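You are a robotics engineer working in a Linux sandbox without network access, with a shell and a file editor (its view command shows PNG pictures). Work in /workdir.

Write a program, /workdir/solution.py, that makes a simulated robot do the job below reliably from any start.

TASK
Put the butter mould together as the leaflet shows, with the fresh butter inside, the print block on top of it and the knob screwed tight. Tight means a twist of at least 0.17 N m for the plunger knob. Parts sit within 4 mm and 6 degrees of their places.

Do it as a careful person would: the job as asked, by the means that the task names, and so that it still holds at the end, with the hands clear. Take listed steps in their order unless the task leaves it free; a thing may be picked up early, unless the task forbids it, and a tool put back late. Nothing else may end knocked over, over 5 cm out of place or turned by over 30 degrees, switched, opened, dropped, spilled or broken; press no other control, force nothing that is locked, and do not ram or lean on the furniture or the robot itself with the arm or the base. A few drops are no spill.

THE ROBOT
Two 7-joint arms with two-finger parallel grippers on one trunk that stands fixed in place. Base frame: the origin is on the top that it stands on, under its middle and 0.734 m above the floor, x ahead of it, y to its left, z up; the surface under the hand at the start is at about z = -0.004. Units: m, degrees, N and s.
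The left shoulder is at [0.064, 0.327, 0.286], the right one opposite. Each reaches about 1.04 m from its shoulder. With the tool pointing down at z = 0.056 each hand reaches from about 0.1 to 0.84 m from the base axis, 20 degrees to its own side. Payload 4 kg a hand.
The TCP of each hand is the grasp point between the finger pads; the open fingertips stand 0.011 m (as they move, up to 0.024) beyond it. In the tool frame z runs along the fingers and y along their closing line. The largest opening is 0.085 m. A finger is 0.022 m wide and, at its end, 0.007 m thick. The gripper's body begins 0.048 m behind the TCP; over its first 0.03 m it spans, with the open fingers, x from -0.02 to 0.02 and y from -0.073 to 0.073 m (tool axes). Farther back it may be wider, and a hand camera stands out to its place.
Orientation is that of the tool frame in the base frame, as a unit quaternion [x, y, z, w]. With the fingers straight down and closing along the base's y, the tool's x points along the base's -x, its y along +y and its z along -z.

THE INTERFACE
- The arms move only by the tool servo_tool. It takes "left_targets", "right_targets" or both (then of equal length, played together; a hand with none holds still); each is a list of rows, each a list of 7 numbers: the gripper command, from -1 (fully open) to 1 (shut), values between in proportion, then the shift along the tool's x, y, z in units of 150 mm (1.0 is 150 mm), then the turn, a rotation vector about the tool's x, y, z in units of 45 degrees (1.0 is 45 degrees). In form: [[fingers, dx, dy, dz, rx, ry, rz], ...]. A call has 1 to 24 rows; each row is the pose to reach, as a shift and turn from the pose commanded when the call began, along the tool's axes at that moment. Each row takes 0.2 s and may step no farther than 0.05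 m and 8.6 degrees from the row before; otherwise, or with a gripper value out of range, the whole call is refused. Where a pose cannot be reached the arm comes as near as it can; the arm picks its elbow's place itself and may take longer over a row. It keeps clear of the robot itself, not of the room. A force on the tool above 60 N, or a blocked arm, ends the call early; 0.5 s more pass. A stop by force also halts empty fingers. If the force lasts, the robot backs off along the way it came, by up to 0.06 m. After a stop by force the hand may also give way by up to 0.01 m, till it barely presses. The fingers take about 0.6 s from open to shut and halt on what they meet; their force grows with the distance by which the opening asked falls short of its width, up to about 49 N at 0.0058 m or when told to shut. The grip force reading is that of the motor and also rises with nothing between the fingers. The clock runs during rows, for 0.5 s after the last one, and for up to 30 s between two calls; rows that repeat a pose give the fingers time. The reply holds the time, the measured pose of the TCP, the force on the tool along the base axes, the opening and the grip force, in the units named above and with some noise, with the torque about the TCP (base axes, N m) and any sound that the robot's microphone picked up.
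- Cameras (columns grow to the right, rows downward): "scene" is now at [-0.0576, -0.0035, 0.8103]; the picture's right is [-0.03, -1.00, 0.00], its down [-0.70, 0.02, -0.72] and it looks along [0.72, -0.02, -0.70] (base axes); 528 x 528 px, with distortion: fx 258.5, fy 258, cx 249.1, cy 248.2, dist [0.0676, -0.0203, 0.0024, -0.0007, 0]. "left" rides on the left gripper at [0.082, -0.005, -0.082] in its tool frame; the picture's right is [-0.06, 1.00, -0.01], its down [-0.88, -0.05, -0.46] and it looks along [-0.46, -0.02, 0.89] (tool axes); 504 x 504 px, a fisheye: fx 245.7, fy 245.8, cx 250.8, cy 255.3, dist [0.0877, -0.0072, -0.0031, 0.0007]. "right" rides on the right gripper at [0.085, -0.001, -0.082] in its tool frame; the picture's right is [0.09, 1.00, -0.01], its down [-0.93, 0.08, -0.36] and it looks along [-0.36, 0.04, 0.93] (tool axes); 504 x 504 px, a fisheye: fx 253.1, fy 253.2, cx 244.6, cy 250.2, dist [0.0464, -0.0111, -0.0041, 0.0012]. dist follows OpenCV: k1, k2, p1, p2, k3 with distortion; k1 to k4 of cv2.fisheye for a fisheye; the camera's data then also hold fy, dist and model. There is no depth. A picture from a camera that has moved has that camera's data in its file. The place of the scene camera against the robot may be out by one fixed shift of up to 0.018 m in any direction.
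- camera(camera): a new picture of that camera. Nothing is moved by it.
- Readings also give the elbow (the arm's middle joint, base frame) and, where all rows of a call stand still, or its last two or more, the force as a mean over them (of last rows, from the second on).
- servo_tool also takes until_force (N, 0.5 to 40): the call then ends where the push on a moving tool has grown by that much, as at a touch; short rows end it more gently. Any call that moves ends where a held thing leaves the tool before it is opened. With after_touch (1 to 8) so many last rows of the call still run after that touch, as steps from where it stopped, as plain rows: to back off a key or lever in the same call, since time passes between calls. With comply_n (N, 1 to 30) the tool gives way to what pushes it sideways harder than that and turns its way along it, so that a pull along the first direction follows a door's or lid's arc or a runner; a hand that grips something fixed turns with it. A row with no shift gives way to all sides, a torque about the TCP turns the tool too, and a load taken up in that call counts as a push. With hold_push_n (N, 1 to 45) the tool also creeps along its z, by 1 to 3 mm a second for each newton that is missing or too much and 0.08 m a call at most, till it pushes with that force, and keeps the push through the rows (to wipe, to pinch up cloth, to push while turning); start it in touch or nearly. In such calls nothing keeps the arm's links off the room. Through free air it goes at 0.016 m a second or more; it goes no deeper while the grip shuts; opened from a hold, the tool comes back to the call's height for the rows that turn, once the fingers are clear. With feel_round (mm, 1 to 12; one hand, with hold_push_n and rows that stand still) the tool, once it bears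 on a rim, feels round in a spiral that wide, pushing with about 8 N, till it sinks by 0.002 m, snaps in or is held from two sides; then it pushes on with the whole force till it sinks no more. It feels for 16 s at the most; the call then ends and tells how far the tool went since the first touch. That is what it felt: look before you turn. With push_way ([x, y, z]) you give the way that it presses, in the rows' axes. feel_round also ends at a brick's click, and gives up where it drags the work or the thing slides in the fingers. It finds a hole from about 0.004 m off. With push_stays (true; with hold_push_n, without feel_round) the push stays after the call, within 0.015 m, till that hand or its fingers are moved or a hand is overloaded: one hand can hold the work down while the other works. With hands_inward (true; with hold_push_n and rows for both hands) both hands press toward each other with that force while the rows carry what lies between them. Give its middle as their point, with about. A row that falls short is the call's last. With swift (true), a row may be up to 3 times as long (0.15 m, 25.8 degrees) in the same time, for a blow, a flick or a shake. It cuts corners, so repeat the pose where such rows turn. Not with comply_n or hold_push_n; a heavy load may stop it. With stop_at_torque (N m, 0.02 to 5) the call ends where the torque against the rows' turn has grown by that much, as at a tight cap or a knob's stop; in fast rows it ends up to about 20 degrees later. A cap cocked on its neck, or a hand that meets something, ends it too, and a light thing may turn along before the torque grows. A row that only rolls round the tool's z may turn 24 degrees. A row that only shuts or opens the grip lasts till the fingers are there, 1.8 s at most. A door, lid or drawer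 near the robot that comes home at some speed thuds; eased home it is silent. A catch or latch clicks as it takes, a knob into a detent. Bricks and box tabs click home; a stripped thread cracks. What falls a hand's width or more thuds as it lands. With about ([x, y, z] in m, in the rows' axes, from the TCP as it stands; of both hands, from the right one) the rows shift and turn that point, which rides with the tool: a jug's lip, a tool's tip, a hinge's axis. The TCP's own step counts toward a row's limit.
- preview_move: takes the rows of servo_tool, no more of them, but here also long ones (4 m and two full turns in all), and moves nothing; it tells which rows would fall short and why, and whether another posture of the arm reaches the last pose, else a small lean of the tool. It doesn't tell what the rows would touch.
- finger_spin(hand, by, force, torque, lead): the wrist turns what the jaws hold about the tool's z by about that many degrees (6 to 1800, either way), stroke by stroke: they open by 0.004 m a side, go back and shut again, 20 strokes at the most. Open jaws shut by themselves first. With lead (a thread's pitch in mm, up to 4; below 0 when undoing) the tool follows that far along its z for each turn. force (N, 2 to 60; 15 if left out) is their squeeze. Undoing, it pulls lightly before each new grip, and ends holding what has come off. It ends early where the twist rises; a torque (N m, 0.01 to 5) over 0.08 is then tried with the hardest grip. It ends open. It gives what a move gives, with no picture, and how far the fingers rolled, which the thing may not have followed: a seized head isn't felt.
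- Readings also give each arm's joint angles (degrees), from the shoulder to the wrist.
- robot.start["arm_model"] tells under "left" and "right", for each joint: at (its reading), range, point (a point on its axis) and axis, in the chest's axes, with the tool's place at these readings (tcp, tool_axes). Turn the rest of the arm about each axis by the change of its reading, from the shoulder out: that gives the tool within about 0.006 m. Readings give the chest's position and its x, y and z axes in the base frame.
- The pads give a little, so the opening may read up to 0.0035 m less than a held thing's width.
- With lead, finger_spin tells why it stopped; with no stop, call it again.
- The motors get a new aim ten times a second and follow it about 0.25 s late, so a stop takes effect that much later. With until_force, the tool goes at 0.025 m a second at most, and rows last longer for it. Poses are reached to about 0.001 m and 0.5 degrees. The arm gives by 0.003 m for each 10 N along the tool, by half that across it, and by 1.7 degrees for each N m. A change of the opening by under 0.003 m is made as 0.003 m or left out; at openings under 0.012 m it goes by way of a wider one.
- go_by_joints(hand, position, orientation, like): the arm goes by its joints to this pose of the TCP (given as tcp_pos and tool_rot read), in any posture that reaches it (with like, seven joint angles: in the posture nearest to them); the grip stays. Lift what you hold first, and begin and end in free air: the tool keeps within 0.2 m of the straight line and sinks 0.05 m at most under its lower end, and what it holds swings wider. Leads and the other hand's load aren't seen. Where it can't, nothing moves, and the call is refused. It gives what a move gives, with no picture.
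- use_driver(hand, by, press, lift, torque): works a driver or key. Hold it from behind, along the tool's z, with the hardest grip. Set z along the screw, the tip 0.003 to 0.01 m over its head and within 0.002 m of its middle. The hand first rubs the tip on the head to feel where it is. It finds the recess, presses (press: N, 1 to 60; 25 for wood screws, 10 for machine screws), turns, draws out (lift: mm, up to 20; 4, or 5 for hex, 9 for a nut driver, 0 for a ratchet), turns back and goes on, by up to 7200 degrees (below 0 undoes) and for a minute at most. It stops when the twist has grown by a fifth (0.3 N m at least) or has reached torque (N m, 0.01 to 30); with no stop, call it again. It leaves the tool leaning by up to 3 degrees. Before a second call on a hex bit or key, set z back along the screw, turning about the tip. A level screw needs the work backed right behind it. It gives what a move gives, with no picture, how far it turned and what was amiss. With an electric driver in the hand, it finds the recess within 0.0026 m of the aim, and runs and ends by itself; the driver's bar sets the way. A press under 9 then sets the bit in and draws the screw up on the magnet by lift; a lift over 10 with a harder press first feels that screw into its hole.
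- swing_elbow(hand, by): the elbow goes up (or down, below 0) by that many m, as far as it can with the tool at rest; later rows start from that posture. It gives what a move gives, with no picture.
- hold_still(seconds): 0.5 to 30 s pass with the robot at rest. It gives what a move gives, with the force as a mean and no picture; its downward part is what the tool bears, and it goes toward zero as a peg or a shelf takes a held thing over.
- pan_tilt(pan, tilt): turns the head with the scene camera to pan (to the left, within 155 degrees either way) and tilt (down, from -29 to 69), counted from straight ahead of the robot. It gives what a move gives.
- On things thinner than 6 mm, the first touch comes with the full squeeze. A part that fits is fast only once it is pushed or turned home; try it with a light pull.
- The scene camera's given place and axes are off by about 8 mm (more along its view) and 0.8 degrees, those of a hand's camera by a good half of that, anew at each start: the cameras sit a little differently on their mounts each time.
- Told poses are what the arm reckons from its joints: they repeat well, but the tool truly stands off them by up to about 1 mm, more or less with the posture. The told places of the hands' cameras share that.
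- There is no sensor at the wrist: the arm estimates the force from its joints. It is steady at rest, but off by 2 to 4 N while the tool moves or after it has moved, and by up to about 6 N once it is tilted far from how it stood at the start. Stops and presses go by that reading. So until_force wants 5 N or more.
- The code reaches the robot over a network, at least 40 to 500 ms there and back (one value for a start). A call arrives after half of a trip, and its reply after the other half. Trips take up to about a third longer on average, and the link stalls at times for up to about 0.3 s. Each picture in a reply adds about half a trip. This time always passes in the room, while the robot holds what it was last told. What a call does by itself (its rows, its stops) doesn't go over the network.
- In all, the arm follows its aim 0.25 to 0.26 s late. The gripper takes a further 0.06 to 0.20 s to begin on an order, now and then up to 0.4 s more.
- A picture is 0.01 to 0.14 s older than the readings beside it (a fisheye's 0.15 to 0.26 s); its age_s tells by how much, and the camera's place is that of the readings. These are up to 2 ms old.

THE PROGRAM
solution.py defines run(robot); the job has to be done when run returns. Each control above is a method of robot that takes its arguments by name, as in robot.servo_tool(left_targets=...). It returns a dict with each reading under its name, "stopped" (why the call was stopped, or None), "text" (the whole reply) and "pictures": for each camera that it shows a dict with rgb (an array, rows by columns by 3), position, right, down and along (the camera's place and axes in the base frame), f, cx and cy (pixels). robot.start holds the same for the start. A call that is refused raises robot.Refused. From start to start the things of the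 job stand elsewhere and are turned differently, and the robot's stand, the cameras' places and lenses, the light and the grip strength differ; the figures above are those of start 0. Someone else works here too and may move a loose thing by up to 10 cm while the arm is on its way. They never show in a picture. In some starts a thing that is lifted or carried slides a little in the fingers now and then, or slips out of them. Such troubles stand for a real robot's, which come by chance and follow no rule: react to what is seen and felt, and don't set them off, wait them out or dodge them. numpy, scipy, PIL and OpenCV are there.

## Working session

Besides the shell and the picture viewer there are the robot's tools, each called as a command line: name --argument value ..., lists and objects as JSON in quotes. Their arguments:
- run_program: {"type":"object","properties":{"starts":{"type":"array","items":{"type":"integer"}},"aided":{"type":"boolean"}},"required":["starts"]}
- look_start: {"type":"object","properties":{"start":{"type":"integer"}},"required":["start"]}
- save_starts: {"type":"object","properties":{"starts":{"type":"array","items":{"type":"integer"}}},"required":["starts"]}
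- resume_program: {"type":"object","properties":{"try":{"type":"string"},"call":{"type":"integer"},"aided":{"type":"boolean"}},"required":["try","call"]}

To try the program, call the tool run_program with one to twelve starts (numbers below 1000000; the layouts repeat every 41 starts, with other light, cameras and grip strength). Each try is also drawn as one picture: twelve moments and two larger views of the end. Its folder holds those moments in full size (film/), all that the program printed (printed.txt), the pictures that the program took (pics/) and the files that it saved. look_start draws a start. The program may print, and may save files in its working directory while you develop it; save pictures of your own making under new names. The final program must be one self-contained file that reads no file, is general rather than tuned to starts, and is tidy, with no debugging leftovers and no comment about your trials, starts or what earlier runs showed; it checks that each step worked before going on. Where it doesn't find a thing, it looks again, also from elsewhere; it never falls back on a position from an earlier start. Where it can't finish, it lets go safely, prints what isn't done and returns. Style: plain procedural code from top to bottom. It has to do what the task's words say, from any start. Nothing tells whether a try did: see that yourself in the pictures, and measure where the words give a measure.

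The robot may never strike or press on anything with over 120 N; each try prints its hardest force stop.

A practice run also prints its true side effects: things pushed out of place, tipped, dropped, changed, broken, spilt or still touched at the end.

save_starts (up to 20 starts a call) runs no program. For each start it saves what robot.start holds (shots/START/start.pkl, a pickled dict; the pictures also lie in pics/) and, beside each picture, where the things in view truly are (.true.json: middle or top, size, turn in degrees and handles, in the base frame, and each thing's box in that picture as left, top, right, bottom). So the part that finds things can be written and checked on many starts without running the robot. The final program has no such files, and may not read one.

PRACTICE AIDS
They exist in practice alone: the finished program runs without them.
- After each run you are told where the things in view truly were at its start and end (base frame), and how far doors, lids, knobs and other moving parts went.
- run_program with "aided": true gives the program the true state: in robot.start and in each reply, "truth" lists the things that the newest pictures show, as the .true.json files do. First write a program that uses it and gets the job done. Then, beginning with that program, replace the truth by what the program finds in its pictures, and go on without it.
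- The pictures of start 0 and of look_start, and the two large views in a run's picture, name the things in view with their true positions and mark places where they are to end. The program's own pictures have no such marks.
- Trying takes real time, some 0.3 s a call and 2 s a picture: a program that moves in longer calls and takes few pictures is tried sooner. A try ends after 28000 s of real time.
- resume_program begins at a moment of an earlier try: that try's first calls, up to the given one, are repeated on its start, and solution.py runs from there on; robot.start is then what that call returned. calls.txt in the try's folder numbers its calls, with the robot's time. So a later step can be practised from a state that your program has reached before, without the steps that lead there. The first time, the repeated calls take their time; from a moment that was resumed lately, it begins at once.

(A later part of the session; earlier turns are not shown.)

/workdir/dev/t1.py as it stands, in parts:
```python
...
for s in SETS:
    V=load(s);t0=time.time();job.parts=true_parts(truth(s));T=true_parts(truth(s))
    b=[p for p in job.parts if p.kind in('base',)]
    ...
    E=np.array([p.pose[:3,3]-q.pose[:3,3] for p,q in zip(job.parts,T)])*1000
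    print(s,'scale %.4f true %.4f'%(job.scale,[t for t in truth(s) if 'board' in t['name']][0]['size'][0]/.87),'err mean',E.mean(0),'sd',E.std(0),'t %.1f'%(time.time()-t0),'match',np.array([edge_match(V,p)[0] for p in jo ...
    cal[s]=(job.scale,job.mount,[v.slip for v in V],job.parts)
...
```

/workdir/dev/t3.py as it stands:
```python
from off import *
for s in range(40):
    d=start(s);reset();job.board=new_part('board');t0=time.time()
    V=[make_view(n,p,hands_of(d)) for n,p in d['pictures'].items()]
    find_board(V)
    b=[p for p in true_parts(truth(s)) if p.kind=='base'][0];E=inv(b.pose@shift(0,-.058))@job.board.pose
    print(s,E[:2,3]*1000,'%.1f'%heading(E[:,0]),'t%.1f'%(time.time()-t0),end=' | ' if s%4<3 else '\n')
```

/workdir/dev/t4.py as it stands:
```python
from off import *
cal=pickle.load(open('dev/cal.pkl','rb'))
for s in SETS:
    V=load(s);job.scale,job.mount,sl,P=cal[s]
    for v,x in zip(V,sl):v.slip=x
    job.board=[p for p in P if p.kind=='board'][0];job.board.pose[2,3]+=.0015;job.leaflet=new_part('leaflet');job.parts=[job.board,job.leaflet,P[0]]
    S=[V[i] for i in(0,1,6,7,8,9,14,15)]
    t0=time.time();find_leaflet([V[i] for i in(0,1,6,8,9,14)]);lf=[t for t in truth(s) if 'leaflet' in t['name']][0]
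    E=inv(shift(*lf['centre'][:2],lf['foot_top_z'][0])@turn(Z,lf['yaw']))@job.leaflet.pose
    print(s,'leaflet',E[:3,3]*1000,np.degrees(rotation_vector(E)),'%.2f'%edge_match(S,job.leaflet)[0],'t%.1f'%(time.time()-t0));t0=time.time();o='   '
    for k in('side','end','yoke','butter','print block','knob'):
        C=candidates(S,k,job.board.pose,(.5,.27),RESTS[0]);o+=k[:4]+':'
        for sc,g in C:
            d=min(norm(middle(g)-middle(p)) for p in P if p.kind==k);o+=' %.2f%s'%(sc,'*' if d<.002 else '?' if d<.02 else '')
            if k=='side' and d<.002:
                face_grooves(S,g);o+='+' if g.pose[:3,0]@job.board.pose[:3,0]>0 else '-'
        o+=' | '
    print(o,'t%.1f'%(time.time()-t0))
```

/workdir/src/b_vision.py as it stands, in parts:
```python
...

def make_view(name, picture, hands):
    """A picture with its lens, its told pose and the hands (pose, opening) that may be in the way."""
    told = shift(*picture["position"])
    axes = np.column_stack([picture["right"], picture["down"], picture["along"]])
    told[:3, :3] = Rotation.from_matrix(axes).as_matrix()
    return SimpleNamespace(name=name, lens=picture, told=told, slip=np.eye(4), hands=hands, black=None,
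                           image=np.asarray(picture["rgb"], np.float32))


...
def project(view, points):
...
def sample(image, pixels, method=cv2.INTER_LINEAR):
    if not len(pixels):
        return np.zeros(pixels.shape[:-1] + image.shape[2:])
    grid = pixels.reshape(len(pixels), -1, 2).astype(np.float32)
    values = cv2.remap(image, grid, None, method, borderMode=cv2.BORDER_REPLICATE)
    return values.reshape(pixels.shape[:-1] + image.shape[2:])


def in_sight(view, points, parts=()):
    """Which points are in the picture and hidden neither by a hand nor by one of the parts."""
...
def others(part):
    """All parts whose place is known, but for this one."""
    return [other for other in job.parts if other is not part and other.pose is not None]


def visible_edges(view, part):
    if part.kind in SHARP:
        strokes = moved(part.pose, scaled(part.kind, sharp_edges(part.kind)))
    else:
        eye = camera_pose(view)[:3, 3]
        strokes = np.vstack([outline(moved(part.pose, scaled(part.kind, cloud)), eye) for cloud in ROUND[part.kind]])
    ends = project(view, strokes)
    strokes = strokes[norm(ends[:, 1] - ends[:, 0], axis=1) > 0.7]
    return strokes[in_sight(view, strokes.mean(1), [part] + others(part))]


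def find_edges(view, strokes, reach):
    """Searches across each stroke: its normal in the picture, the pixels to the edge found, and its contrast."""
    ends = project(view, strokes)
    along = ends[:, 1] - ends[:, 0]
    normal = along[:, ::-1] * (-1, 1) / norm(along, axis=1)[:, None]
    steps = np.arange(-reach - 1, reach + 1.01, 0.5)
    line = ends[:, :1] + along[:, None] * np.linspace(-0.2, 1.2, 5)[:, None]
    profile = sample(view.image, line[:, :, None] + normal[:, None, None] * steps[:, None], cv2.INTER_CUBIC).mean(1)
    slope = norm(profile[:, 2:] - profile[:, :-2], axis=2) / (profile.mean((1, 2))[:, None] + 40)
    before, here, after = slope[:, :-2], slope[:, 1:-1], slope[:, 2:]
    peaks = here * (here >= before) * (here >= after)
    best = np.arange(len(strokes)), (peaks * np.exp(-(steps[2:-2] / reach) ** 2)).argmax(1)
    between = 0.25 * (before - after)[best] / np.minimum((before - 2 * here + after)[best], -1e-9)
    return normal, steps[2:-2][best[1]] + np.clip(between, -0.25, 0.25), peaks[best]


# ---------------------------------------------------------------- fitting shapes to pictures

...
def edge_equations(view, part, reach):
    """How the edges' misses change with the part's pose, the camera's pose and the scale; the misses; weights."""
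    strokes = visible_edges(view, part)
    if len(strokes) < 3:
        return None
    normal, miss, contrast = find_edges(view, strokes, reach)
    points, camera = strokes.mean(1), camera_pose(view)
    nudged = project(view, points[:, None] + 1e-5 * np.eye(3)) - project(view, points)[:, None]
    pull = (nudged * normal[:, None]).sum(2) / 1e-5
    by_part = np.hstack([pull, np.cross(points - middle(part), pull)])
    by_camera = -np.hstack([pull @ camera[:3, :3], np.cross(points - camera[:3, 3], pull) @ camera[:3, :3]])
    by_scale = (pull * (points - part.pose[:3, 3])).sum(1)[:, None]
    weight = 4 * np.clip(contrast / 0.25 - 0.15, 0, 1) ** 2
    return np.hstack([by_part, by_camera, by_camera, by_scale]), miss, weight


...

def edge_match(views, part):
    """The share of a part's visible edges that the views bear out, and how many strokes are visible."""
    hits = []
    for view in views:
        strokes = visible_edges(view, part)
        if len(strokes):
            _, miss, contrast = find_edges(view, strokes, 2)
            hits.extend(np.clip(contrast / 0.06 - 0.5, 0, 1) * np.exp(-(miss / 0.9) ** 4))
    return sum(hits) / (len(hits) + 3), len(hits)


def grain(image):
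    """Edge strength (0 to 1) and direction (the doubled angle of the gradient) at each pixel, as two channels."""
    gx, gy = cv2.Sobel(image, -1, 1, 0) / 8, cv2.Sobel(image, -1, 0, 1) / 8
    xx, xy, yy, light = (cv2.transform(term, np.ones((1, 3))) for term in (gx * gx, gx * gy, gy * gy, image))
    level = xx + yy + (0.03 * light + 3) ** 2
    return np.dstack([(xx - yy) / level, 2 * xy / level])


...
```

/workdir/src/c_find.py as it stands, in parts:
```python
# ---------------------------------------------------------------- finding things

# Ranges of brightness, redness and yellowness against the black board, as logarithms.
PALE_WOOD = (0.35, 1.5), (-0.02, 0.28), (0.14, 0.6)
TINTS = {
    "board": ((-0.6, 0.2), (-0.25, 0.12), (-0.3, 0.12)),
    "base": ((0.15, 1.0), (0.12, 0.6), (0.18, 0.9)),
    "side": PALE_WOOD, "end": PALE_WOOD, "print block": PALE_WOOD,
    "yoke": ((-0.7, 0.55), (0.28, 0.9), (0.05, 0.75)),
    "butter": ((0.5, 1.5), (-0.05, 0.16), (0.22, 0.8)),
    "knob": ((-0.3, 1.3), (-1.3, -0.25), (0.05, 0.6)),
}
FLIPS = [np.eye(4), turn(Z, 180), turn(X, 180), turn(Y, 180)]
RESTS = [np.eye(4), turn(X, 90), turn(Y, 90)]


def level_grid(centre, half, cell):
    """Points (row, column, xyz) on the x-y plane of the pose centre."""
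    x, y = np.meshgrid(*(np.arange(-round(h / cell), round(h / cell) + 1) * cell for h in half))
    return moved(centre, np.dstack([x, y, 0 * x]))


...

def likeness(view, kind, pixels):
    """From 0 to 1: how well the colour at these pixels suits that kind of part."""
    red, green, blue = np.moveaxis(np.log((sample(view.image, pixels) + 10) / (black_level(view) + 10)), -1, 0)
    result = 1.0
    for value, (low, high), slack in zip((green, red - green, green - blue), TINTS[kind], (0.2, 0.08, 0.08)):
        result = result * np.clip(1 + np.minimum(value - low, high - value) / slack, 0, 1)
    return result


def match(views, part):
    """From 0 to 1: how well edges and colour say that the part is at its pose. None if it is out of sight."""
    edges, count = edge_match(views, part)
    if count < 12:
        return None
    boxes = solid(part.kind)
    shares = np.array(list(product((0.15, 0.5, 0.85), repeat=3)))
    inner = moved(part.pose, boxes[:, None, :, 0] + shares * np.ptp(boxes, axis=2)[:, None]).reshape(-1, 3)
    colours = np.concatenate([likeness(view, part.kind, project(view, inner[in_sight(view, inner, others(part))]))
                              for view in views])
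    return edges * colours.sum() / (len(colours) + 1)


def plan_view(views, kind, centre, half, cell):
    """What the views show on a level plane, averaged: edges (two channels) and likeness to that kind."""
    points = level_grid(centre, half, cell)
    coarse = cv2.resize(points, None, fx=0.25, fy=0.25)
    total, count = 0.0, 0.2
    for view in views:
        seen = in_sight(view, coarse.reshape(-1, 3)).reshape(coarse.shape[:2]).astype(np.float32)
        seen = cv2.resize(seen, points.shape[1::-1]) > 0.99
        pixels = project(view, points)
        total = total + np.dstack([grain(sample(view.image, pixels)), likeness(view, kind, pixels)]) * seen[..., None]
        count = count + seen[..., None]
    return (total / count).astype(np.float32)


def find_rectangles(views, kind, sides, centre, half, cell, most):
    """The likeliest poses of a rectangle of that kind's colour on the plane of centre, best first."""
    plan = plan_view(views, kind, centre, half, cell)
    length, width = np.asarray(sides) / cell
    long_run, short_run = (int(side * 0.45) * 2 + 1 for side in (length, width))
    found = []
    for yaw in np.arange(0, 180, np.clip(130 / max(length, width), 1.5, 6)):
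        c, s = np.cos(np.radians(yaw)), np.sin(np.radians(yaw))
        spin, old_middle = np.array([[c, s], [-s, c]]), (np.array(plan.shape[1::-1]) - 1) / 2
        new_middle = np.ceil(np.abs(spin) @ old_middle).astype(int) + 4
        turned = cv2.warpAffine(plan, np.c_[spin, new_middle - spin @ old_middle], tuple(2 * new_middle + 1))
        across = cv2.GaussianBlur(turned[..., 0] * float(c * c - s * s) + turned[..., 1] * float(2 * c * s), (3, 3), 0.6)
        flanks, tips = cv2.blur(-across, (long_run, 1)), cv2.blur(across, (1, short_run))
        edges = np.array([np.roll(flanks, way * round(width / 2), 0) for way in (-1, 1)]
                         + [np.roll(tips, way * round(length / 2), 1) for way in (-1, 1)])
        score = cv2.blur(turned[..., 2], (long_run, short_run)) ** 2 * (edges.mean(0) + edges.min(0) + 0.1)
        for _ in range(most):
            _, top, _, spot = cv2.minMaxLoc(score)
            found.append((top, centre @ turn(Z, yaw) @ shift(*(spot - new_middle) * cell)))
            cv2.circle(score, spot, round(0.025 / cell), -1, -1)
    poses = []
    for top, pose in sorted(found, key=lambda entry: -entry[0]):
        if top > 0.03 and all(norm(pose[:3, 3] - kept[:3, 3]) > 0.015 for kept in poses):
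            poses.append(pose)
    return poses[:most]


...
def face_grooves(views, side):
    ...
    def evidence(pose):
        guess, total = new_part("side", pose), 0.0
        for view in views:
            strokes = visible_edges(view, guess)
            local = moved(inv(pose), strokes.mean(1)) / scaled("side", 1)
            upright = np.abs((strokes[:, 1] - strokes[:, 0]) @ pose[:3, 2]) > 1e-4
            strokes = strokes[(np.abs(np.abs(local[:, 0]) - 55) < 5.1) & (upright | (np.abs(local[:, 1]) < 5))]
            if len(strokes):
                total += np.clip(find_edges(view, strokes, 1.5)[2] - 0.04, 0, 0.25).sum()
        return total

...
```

```bash
cd /workdir; python3 - <<'E'
c=open('src/c_find.py').read()
s=open('src/b_vision.py').read()
def cut(t,a,b):
    i=t.index(a);j=t.index(b,i);return t[:i]+t[j:],t[i:j]
c,_=cut(c,'# Ranges of brightness','FLIPS =')
c,moved_part=cut(c,'def level_grid','def match(')
c,_=cut(c,'def match(','def plan_view')
tints='''# Ranges of brightness, redness and yellowness against the black board, as logarithms.
PALE_WOOD = (0.1, 1.5), (0.0, 0.32), (0.16, 0.6)
TINTS = {
    "board": ((-0.6, 0.2), (-0.25, 0.12), (-0.3, 0.12)),
    "leaflet": ((0.3, 2.0), (-0.2, 0.2), (-0.2, 0.2)),
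    "base": ((-1.0, 1.0), (0.15, 0.55), (0.2, 0.9)),
    "side": PALE_WOOD, "end": PALE_WOOD, "print block": PALE_WOOD,
    "yoke": ((-0.9, 0.5), (0.3, 0.9), (0.1, 0.75)),
    "butter": ((0.5, 1.5), (-0.05, 0.16), (0.26, 0.9)),
    "knob": ((-0.4, 1.3), (-1.3, -0.22), (0.05, 0.6)),
}


'''
s=s.replace('def make_view',tints+'def make_view')
s=s.replace('def visible_edges',moved_part+'def visible_edges')
s,_=cut(s,'def find_edges','# -------')
s=s.replace('# ---------------------------------------------------------------- fitting','''def find_edges(view, kind, strokes, reach):
    """Searches across each stroke for an edge that has the part's colour where its faces are.

    Gives the strokes' normals in the picture, the pixels to the edges, their contrast and their colour's likeness.
    """
    pixels = project(view, strokes)
    along = pixels[:, 1] - pixels[:, 0]
    normal = along[:, ::-1] * (-1, 1) / norm(along, axis=1)[:, None]
    steps = np.arange(-reach - 1.5, reach + 1.51, 0.5)
    line = pixels[:, :1] + along[:, None] * np.linspace(-0.2, 1.2, 5)[:, None]
    profile = sample(view.image, line[:, :, None] + normal[:, None, None] * steps[:, None], cv2.INTER_CUBIC).mean(1)
    slope = norm(profile[:, 3:-1] - profile[:, 1:-3], axis=2) / (profile.mean((1, 2))[:, None] + 40)
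    before, here, after = slope[:, :-2], slope[:, 1:-1], slope[:, 2:]
    peaks = here * (here >= before) * (here >= after)
    colour = likeness(view, kind, np.maximum(profile, 0))
    ahead = ((pixels[:, 2:] - project(view, strokes[:, :2].mean(1))[:, None]) * normal[:, None]).sum(2) > 0
    faces = np.where(ahead[..., None], colour[:, None, 6:], colour[:, None, :-6])
    merit = peaks * (faces.min(1) + 0.1) * np.exp(-(steps[3:-3] / reach) ** 2)
    best = np.arange(len(strokes)), merit.argmax(1)
    between = 0.25 * (before - after)[best] / np.minimum((before - 2 * here + after)[best], -1e-9)
    return normal, steps[3:-3][best[1]] + np.clip(between, -0.25, 0.25), peaks[best], faces.mean(1)[best]


# ---------------------------------------------------------------- fitting''')
s=s.replace('''    normal, miss, contrast = find_edges(view, strokes, reach)
''','''    normal, miss, contrast, colour = find_edges(view, part.kind, strokes, reach)
''').replace("weight = 4 * np.clip(contrast / 0.25 - 0.15, 0, 1) ** 2","weight = np.clip(contrast / 0.25 - 0.15, 0, 1) ** 2 * (4 * colour ** 2 + 0.2)")
s,_=cut(s,'def edge_match','def grain')
s=s.replace('def grain','''def match(views, part):
    """The share of a part's visible edges that the views bear out. None if it is out of sight."""
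    hits = []
    for view in views:
        strokes = visible_edges(view, part)
        if len(strokes):
            _, miss, contrast, colour = find_edges(view, part.kind, strokes, 2)
            hits.extend(colour * np.clip(contrast / 0.06 - 0.5, 0, 1) * np.exp(-(miss / 0.9) ** 4))
    return np.mean(hits) if len(hits) >= 12 else None


def grain''')
s=s.replace('''def likeness(view, kind, pixels):
    """From 0 to 1: how well the colour at these pixels suits that kind of part."""
    red, green, blue = np.moveaxis(np.log((sample(view.image, pixels) + 10)''','''def likeness(view, kind, colours):
    """From 0 to 1: how well these colours suit that kind of part."""
    red, green, blue = np.moveaxis(np.log((colours + 10)''')
s=s.replace('''        strokes = visible_edges(view, part)
        if len(strokes):
            points = np.einsum''','''        strokes = visible_edges(view, part)[:, :2]
        if len(strokes):
            points = np.einsum''')
c=c.replace('''        seen = in_sight(view, coarse.reshape(-1, 3)).reshape''','''        seen = in_sight(view, coarse.reshape(-1, 3), others(None)).reshape''')
c=c.replace('''        pixels = project(view, points)
        total = total + np.dstack([grain(sample(view.image, pixels)), likeness(view, kind, pixels)]) * seen[..., None]''','''        image = sample(view.image, project(view, points))
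        total = total + np.dstack([grain(image), likeness(view, kind, image)]) * seen[..., None]''')
c=c.replace('find_edges(view, strokes, 1.5)','find_edges(view, "side", strokes, 1.5)').replace("top > 0.03 and","top > 0.015 and")
open('src/c_find.py','w').write(c);open('src/b_vision.py','w').write(s)
E
sed -i 's/edge_match(V,p)\[0\]/match(V,p)/' dev/t1.py; sed -i 's/edge_match(S,job.leaflet)\[0\]/match(S,job.leaflet)/' dev/t4.py
sed -i 's/job.parts=true_parts(truth(s));/job.parts=true_parts(truth(s));job.board=[p for p in job.parts if p.kind=="board"][0];/' dev/t1.py
python3 dev/t1.py | grep scale | cut -c1-150; python3 dev/t3.py | head -3; python3 dev/t4.py | grep -v leaflet
```

```text
0 scale 0.9940 true 0.9943 err mean [ 0.51 -0.55 -0.32] sd [0.68 0.35 0.67] t 1.8 match [0.95 0.83 0.82 0.75 0.84 0.85 0.83 0.85 0.94 0.94 0.74]
2 scale 0.9760 true 0.9770 err mean [-0.09  0.12  0.67] sd [0.74 0.32 0.46] t 1.7 match [0.98 0.76 0.8  0.63 0.81 0.81 0.89 0.74 0.93 0.9  0.7 ]
3 scale 0.9584 true 0.9598 err mean [ 0.57 -0.87  0.8 ] sd [0.56 0.56 0.52] t 1.6 match [0.98 0.77 0.86 0.67 0.84 0.87 0.88 0.68 0.88 0.88 0.76]
4 scale 0.9744 true 0.9747 err mean [-0.2  -0.24 -0.38] sd [0.55 0.41 0.74] t 1.7 match [0.96 0.79 0.77 0.67 0.85 0.83 0.83 0.69 0.93 0.9  0.84]
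7 scale 0.9670 true 0.9667 err mean [-0.18  0.11 -0.07] sd [0.68 0.62 0.73] t 1.7 match [0.98 0.81 0.86 0.77 0.83 0.85 0.86 0.89 0.87 0.75 0.7 ]
9 scale 0.9805 true 0.9782 err mean [ 0.44 -0.13 -0.23] sd [0.44 0.55 0.61] t 1.7 match [0.95 0.77 0.83 0.79 0.78 0.8  0.85 0.81 0.91 0.88 0.7 ]
17 scale 0.9229 true 0.9230 err mean [ 0.42 -0.54  0.24] sd [0.63 0.37 0.52] t 1.7 match [0.97 0.75 0.85 0.82 0.8  0.84 0.81 0.92 0.88 0.74 0.72]
27 scale 0.9794 true 0.9828 err mean [0.01 1.   0.52] sd [0.79 0.62 0.44] t 1.8 match [0.96 0.8  0.77 0.72 0.8  0.88 0.8  0.62 0.89 0.9  0.74]
29 scale 0.9936 true 0.9920 err mean [ 0.22  0.05 -0.19] sd [0.57 0.64 0.62] t 1.7 match [0.98 0.77 0.79 0.68 0.82 0.79 0.88 0.78 0.91 0.77 0.7 ]
34 scale 0.9762 true 0.9736 err mean [-0.1   0.12  0.47] sd [0.73 0.44 0.91] t 1.8 match [0.95 0.67 0.79 0.68 0.74 0.74 0.78 0.69 0.88 0.81 0.67]
38 scale 0.9349 true 0.9368 err mean [0.32 0.04 0.75] sd [0.56 0.3  0.84] t 1.8 match [0.92 0.8  0.82 0.82 0.87 0.86 0.65 0.79 0.85 0.91 0.78]
0 [-1.88 -9.9 ] 0.5 t0.2 | 1 [10.25  7.61] -2.0 t0.2 | 2 [13.99 -6.72] 1.0 t0.2 | 3 [ 5.39 -3.96] -0.0 t0.2
4 [-0.25 -4.12] -0.5 t0.2 | 5 [ 3.82 -7.1 ] 1.5 t0.1 | 6 [7.58 4.47] 1.0 t0.1 | 7 [ 10.64 -23.58] -0.5 t0.2
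8 [  3.71 -11.02] 0.5 t0.1 | 9 [-3.31 -4.41] -0.0 t0.2 | 10 [0.48 2.27] -1.0 t0.1 | 11 [1.81 1.84] -1.0 t0.2
   side: 0.85*+ 0.83*+ 0.45 0.49 | end: 0.84* 0.84* 0.20 0.34 | yoke: 0.82* 0.78* 0.57? | butt: 0.87* 0.66 0.36? 0.52? | prin: 0.93* 0.47 0.50? 0.35 | knob: 0.94* 0.12 0.11 |  t4.2
   side: 0.75*+ 0.78*+ 0.46 0.49 | end: 0.81* 0.80* 0.37 | yoke: 0.90* 0.76* | butt: 0.71* 0.30 0.36 0.38 | prin: 0.91* 0.39 0.62? 0.41 | knob: 0.90* |  t3.7
   side: 0.65*+ 0.81*+ 0.32 0.49 | end: 0.88* 0.87* 0.19 0.27 | yoke: 0.89* 0.38 0.20 | butt: 0.64* 0.47? 0.27 0.24 | prin: 0.86* 0.54 0.28 0.26 | knob: 0.89* |  t3.6
   side: 0.83*+ 0.83*+ 0.46 0.22 | end: 0.79* 0.82* 0.52 | yoke: 0.82* 0.77* | butt: 0.74* 0.24? 0.37 0.21? | prin: 0.92* 0.56 0.48 0.55 | knob: 0.69? 0.21 |  t3.8
   side: 0.80*+ 0.80*+ 0.55 0.48 | end: 0.85* 0.86* 0.41 | yoke: 0.83* 0.84* 0.20 0.18 | butt: 0.85* 0.44 0.47? 0.64? | prin: 0.87* 0.53 0.49? 0.40 | knob: 0.78* 0.16 |  t3.8
   side: 0.75*+ 0.74*+ 0.40 0.39 | end: 0.82* 0.83* 0.46 | yoke: 0.81* 0.78* 0.32 | butt: 0.75* 0.49 0.51? 0.24 | prin: 0.90* 0.47 0.44? 0.57? | knob: 0.90* 0.11 |  t3.8
   side: 0.75*+ 0.72*+ 0.30 | end: 0.83* 0.86* | yoke: 0.84* 0.78* 0.22? | butt: 0.83* 0.51? 0.58? 0.17? | prin: 0.85* 0.53 0.35 0.25 | knob: 0.46? 0.41? |  t3.7
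   side: 0.82*+ 0.77*+ 0.39? 0.44 | end: 0.86* 0.83* 0.18 0.26 | yoke: 0.80* 0.73* 0.36 | butt: 0.67* 0.32 0.25 0.32 | prin: 0.85* 0.40 0.49? 0.46 | knob: 0.84* |  t3.7
   side: 0.78*+ 0.77*+ 0.45 0.50 | end: 0.81* 0.79* 0.27 | yoke: 0.73* 0.57? 0.22 | butt: 0.81* 0.54 0.15 0.21 | prin: 0.92* 0.43 0.44 0.50? | knob: 0.63* |  t3.8
   side: 0.66*+ 0.69*+ 0.31 0.20 | end: 0.76* 0.80* 0.24 0.35 | yoke: 0.84* 0.76* | butt: 0.71* 0.35? 0.25 0.24 | prin: 0.80* 0.42 0.46 0.38 | knob: 0.72* |  t3.8
   side: 0.80*+ 0.84*+ 0.48? 0.43 | end: 0.85* 0.81* 0.31 0.35 | yoke: 0.87* 0.42* 0.32 | butt: 0.74* 0.35? 0.46? 0.20? | prin: 0.85* 0.51 0.44? 0.28 | knob: 0.93* |  t3.8
```

```bash
cd /workdir && ls -la . src dev runs
```

```text
.:
total 48
drwxr-xr-x  9 agent agent 4096 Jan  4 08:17 .
drwxr-xr-x 22 root  root  4096 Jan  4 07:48 ..
drwxr-xr-x  2 agent agent 4096 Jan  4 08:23 dev
drwxr-xr-x  2 agent agent 4096 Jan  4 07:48 pics
drwxr-xr-x 16 agent agent 4096 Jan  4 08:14 runs
drwxr-xr-x 42 agent agent 4096 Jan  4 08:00 shots
-rw-r--r--  1 agent agent 4658 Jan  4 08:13 solution.py
drwxr-xr-x  2 agent agent 4096 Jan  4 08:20 src
drwxr-xr-x  3 agent agent 4096 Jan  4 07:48 start0
drwxr-xr-x  2 agent agent 4096 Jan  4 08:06 view

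dev:
total 196
drwxr-xr-x 2 agent agent  4096 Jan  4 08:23 .
drwxr-xr-x 9 agent agent  4096 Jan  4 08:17 ..
-rw-r--r-- 1 agent agent 55801 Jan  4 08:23 cal.pkl
-rw-r--r-- 1 agent agent  1181 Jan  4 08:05 common.py
-rw-r--r-- 1 agent agent  1103 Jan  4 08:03 e1.py
-rw-r--r-- 1 agent agent  1274 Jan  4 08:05 e2.py
-rw-r--r-- 1 agent agent  2505 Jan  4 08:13 e3.py
-rw-r--r-- 1 agent agent  2153 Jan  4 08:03 explib.py
-rw-r--r-- 1 agent agent  9355 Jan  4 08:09 geo.py
-rw-r--r-- 1 agent agent  1001 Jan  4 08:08 kin0.py
-rw-r--r-- 1 agent agent  1811 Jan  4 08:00 lay.py
-rw-r--r-- 1 agent agent   639 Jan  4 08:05 leaf.py
-rw-r--r-- 1 agent agent   341 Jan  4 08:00 mont.py
-rw-r--r-- 1 agent agent  1953 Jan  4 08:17 off.py
-rw-r--r-- 1 agent agent   574 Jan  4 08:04 show.py
-rw-r--r-- 1 agent agent   507 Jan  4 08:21 t.py
-rw-r--r-- 1 agent agent  1701 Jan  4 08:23 t1.py
-rw-r--r-- 1 agent agent  1705 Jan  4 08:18 t2.py
-rw-r--r-- 1 agent agent   398 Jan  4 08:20 t3.py
-rw-r--r-- 1 agent agent  1164 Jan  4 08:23 t4.py
-rw-r--r-- 1 agent agent  1044 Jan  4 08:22 t5.py
-rw-r--r-- 1 agent agent   645 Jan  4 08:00 tab.py
-rw-r--r-- 1 agent agent 47339 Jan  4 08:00 tab.txt

runs:
total 64
drwxr-xr-x 16 agent agent 4096 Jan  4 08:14 .
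drwxr-xr-x  9 agent agent 4096 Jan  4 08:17 ..
drwxr-xr-x  4 agent agent 4096 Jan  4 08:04 003_start0
drwxr-xr-x  4 agent agent 4096 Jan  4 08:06 004_start0
drwxr-xr-x  4 agent agent 4096 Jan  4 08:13 005_start0
drwxr-xr-x  4 agent agent 4096 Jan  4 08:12 005_start4
drwxr-xr-x  4 agent agent 4096 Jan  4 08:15 006_start17
drwxr-xr-x  4 agent agent 4096 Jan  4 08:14 006_start19
drwxr-xr-x  4 agent agent 4096 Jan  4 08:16 006_start2
drwxr-xr-x  4 agent agent 4096 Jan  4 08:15 006_start27
drwxr-xr-x  4 agent agent 4096 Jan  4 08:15 006_start29
drwxr-xr-x  4 agent agent 4096 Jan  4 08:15 006_start3
drwxr-xr-x  4 agent agent 4096 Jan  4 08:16 006_start34
drwxr-xr-x  4 agent agent 4096 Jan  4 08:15 006_start38
drwxr-xr-x  4 agent agent 4096 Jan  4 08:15 006_start7
drwxr-xr-x  4 agent agent 4096 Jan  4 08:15 006_start9

src:
total 36
drwxr-xr-x 2 agent agent  4096 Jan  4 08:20 .
drwxr-xr-x 9 agent agent  4096 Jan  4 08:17 ..
-rw-r--r-- 1 agent agent  8162 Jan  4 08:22 a_head.py
-rw-r--r-- 1 agent agent 12247 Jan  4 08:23 b_vision.py
-rw-r--r-- 1 agent agent  5844 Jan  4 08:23 c_find.py
```

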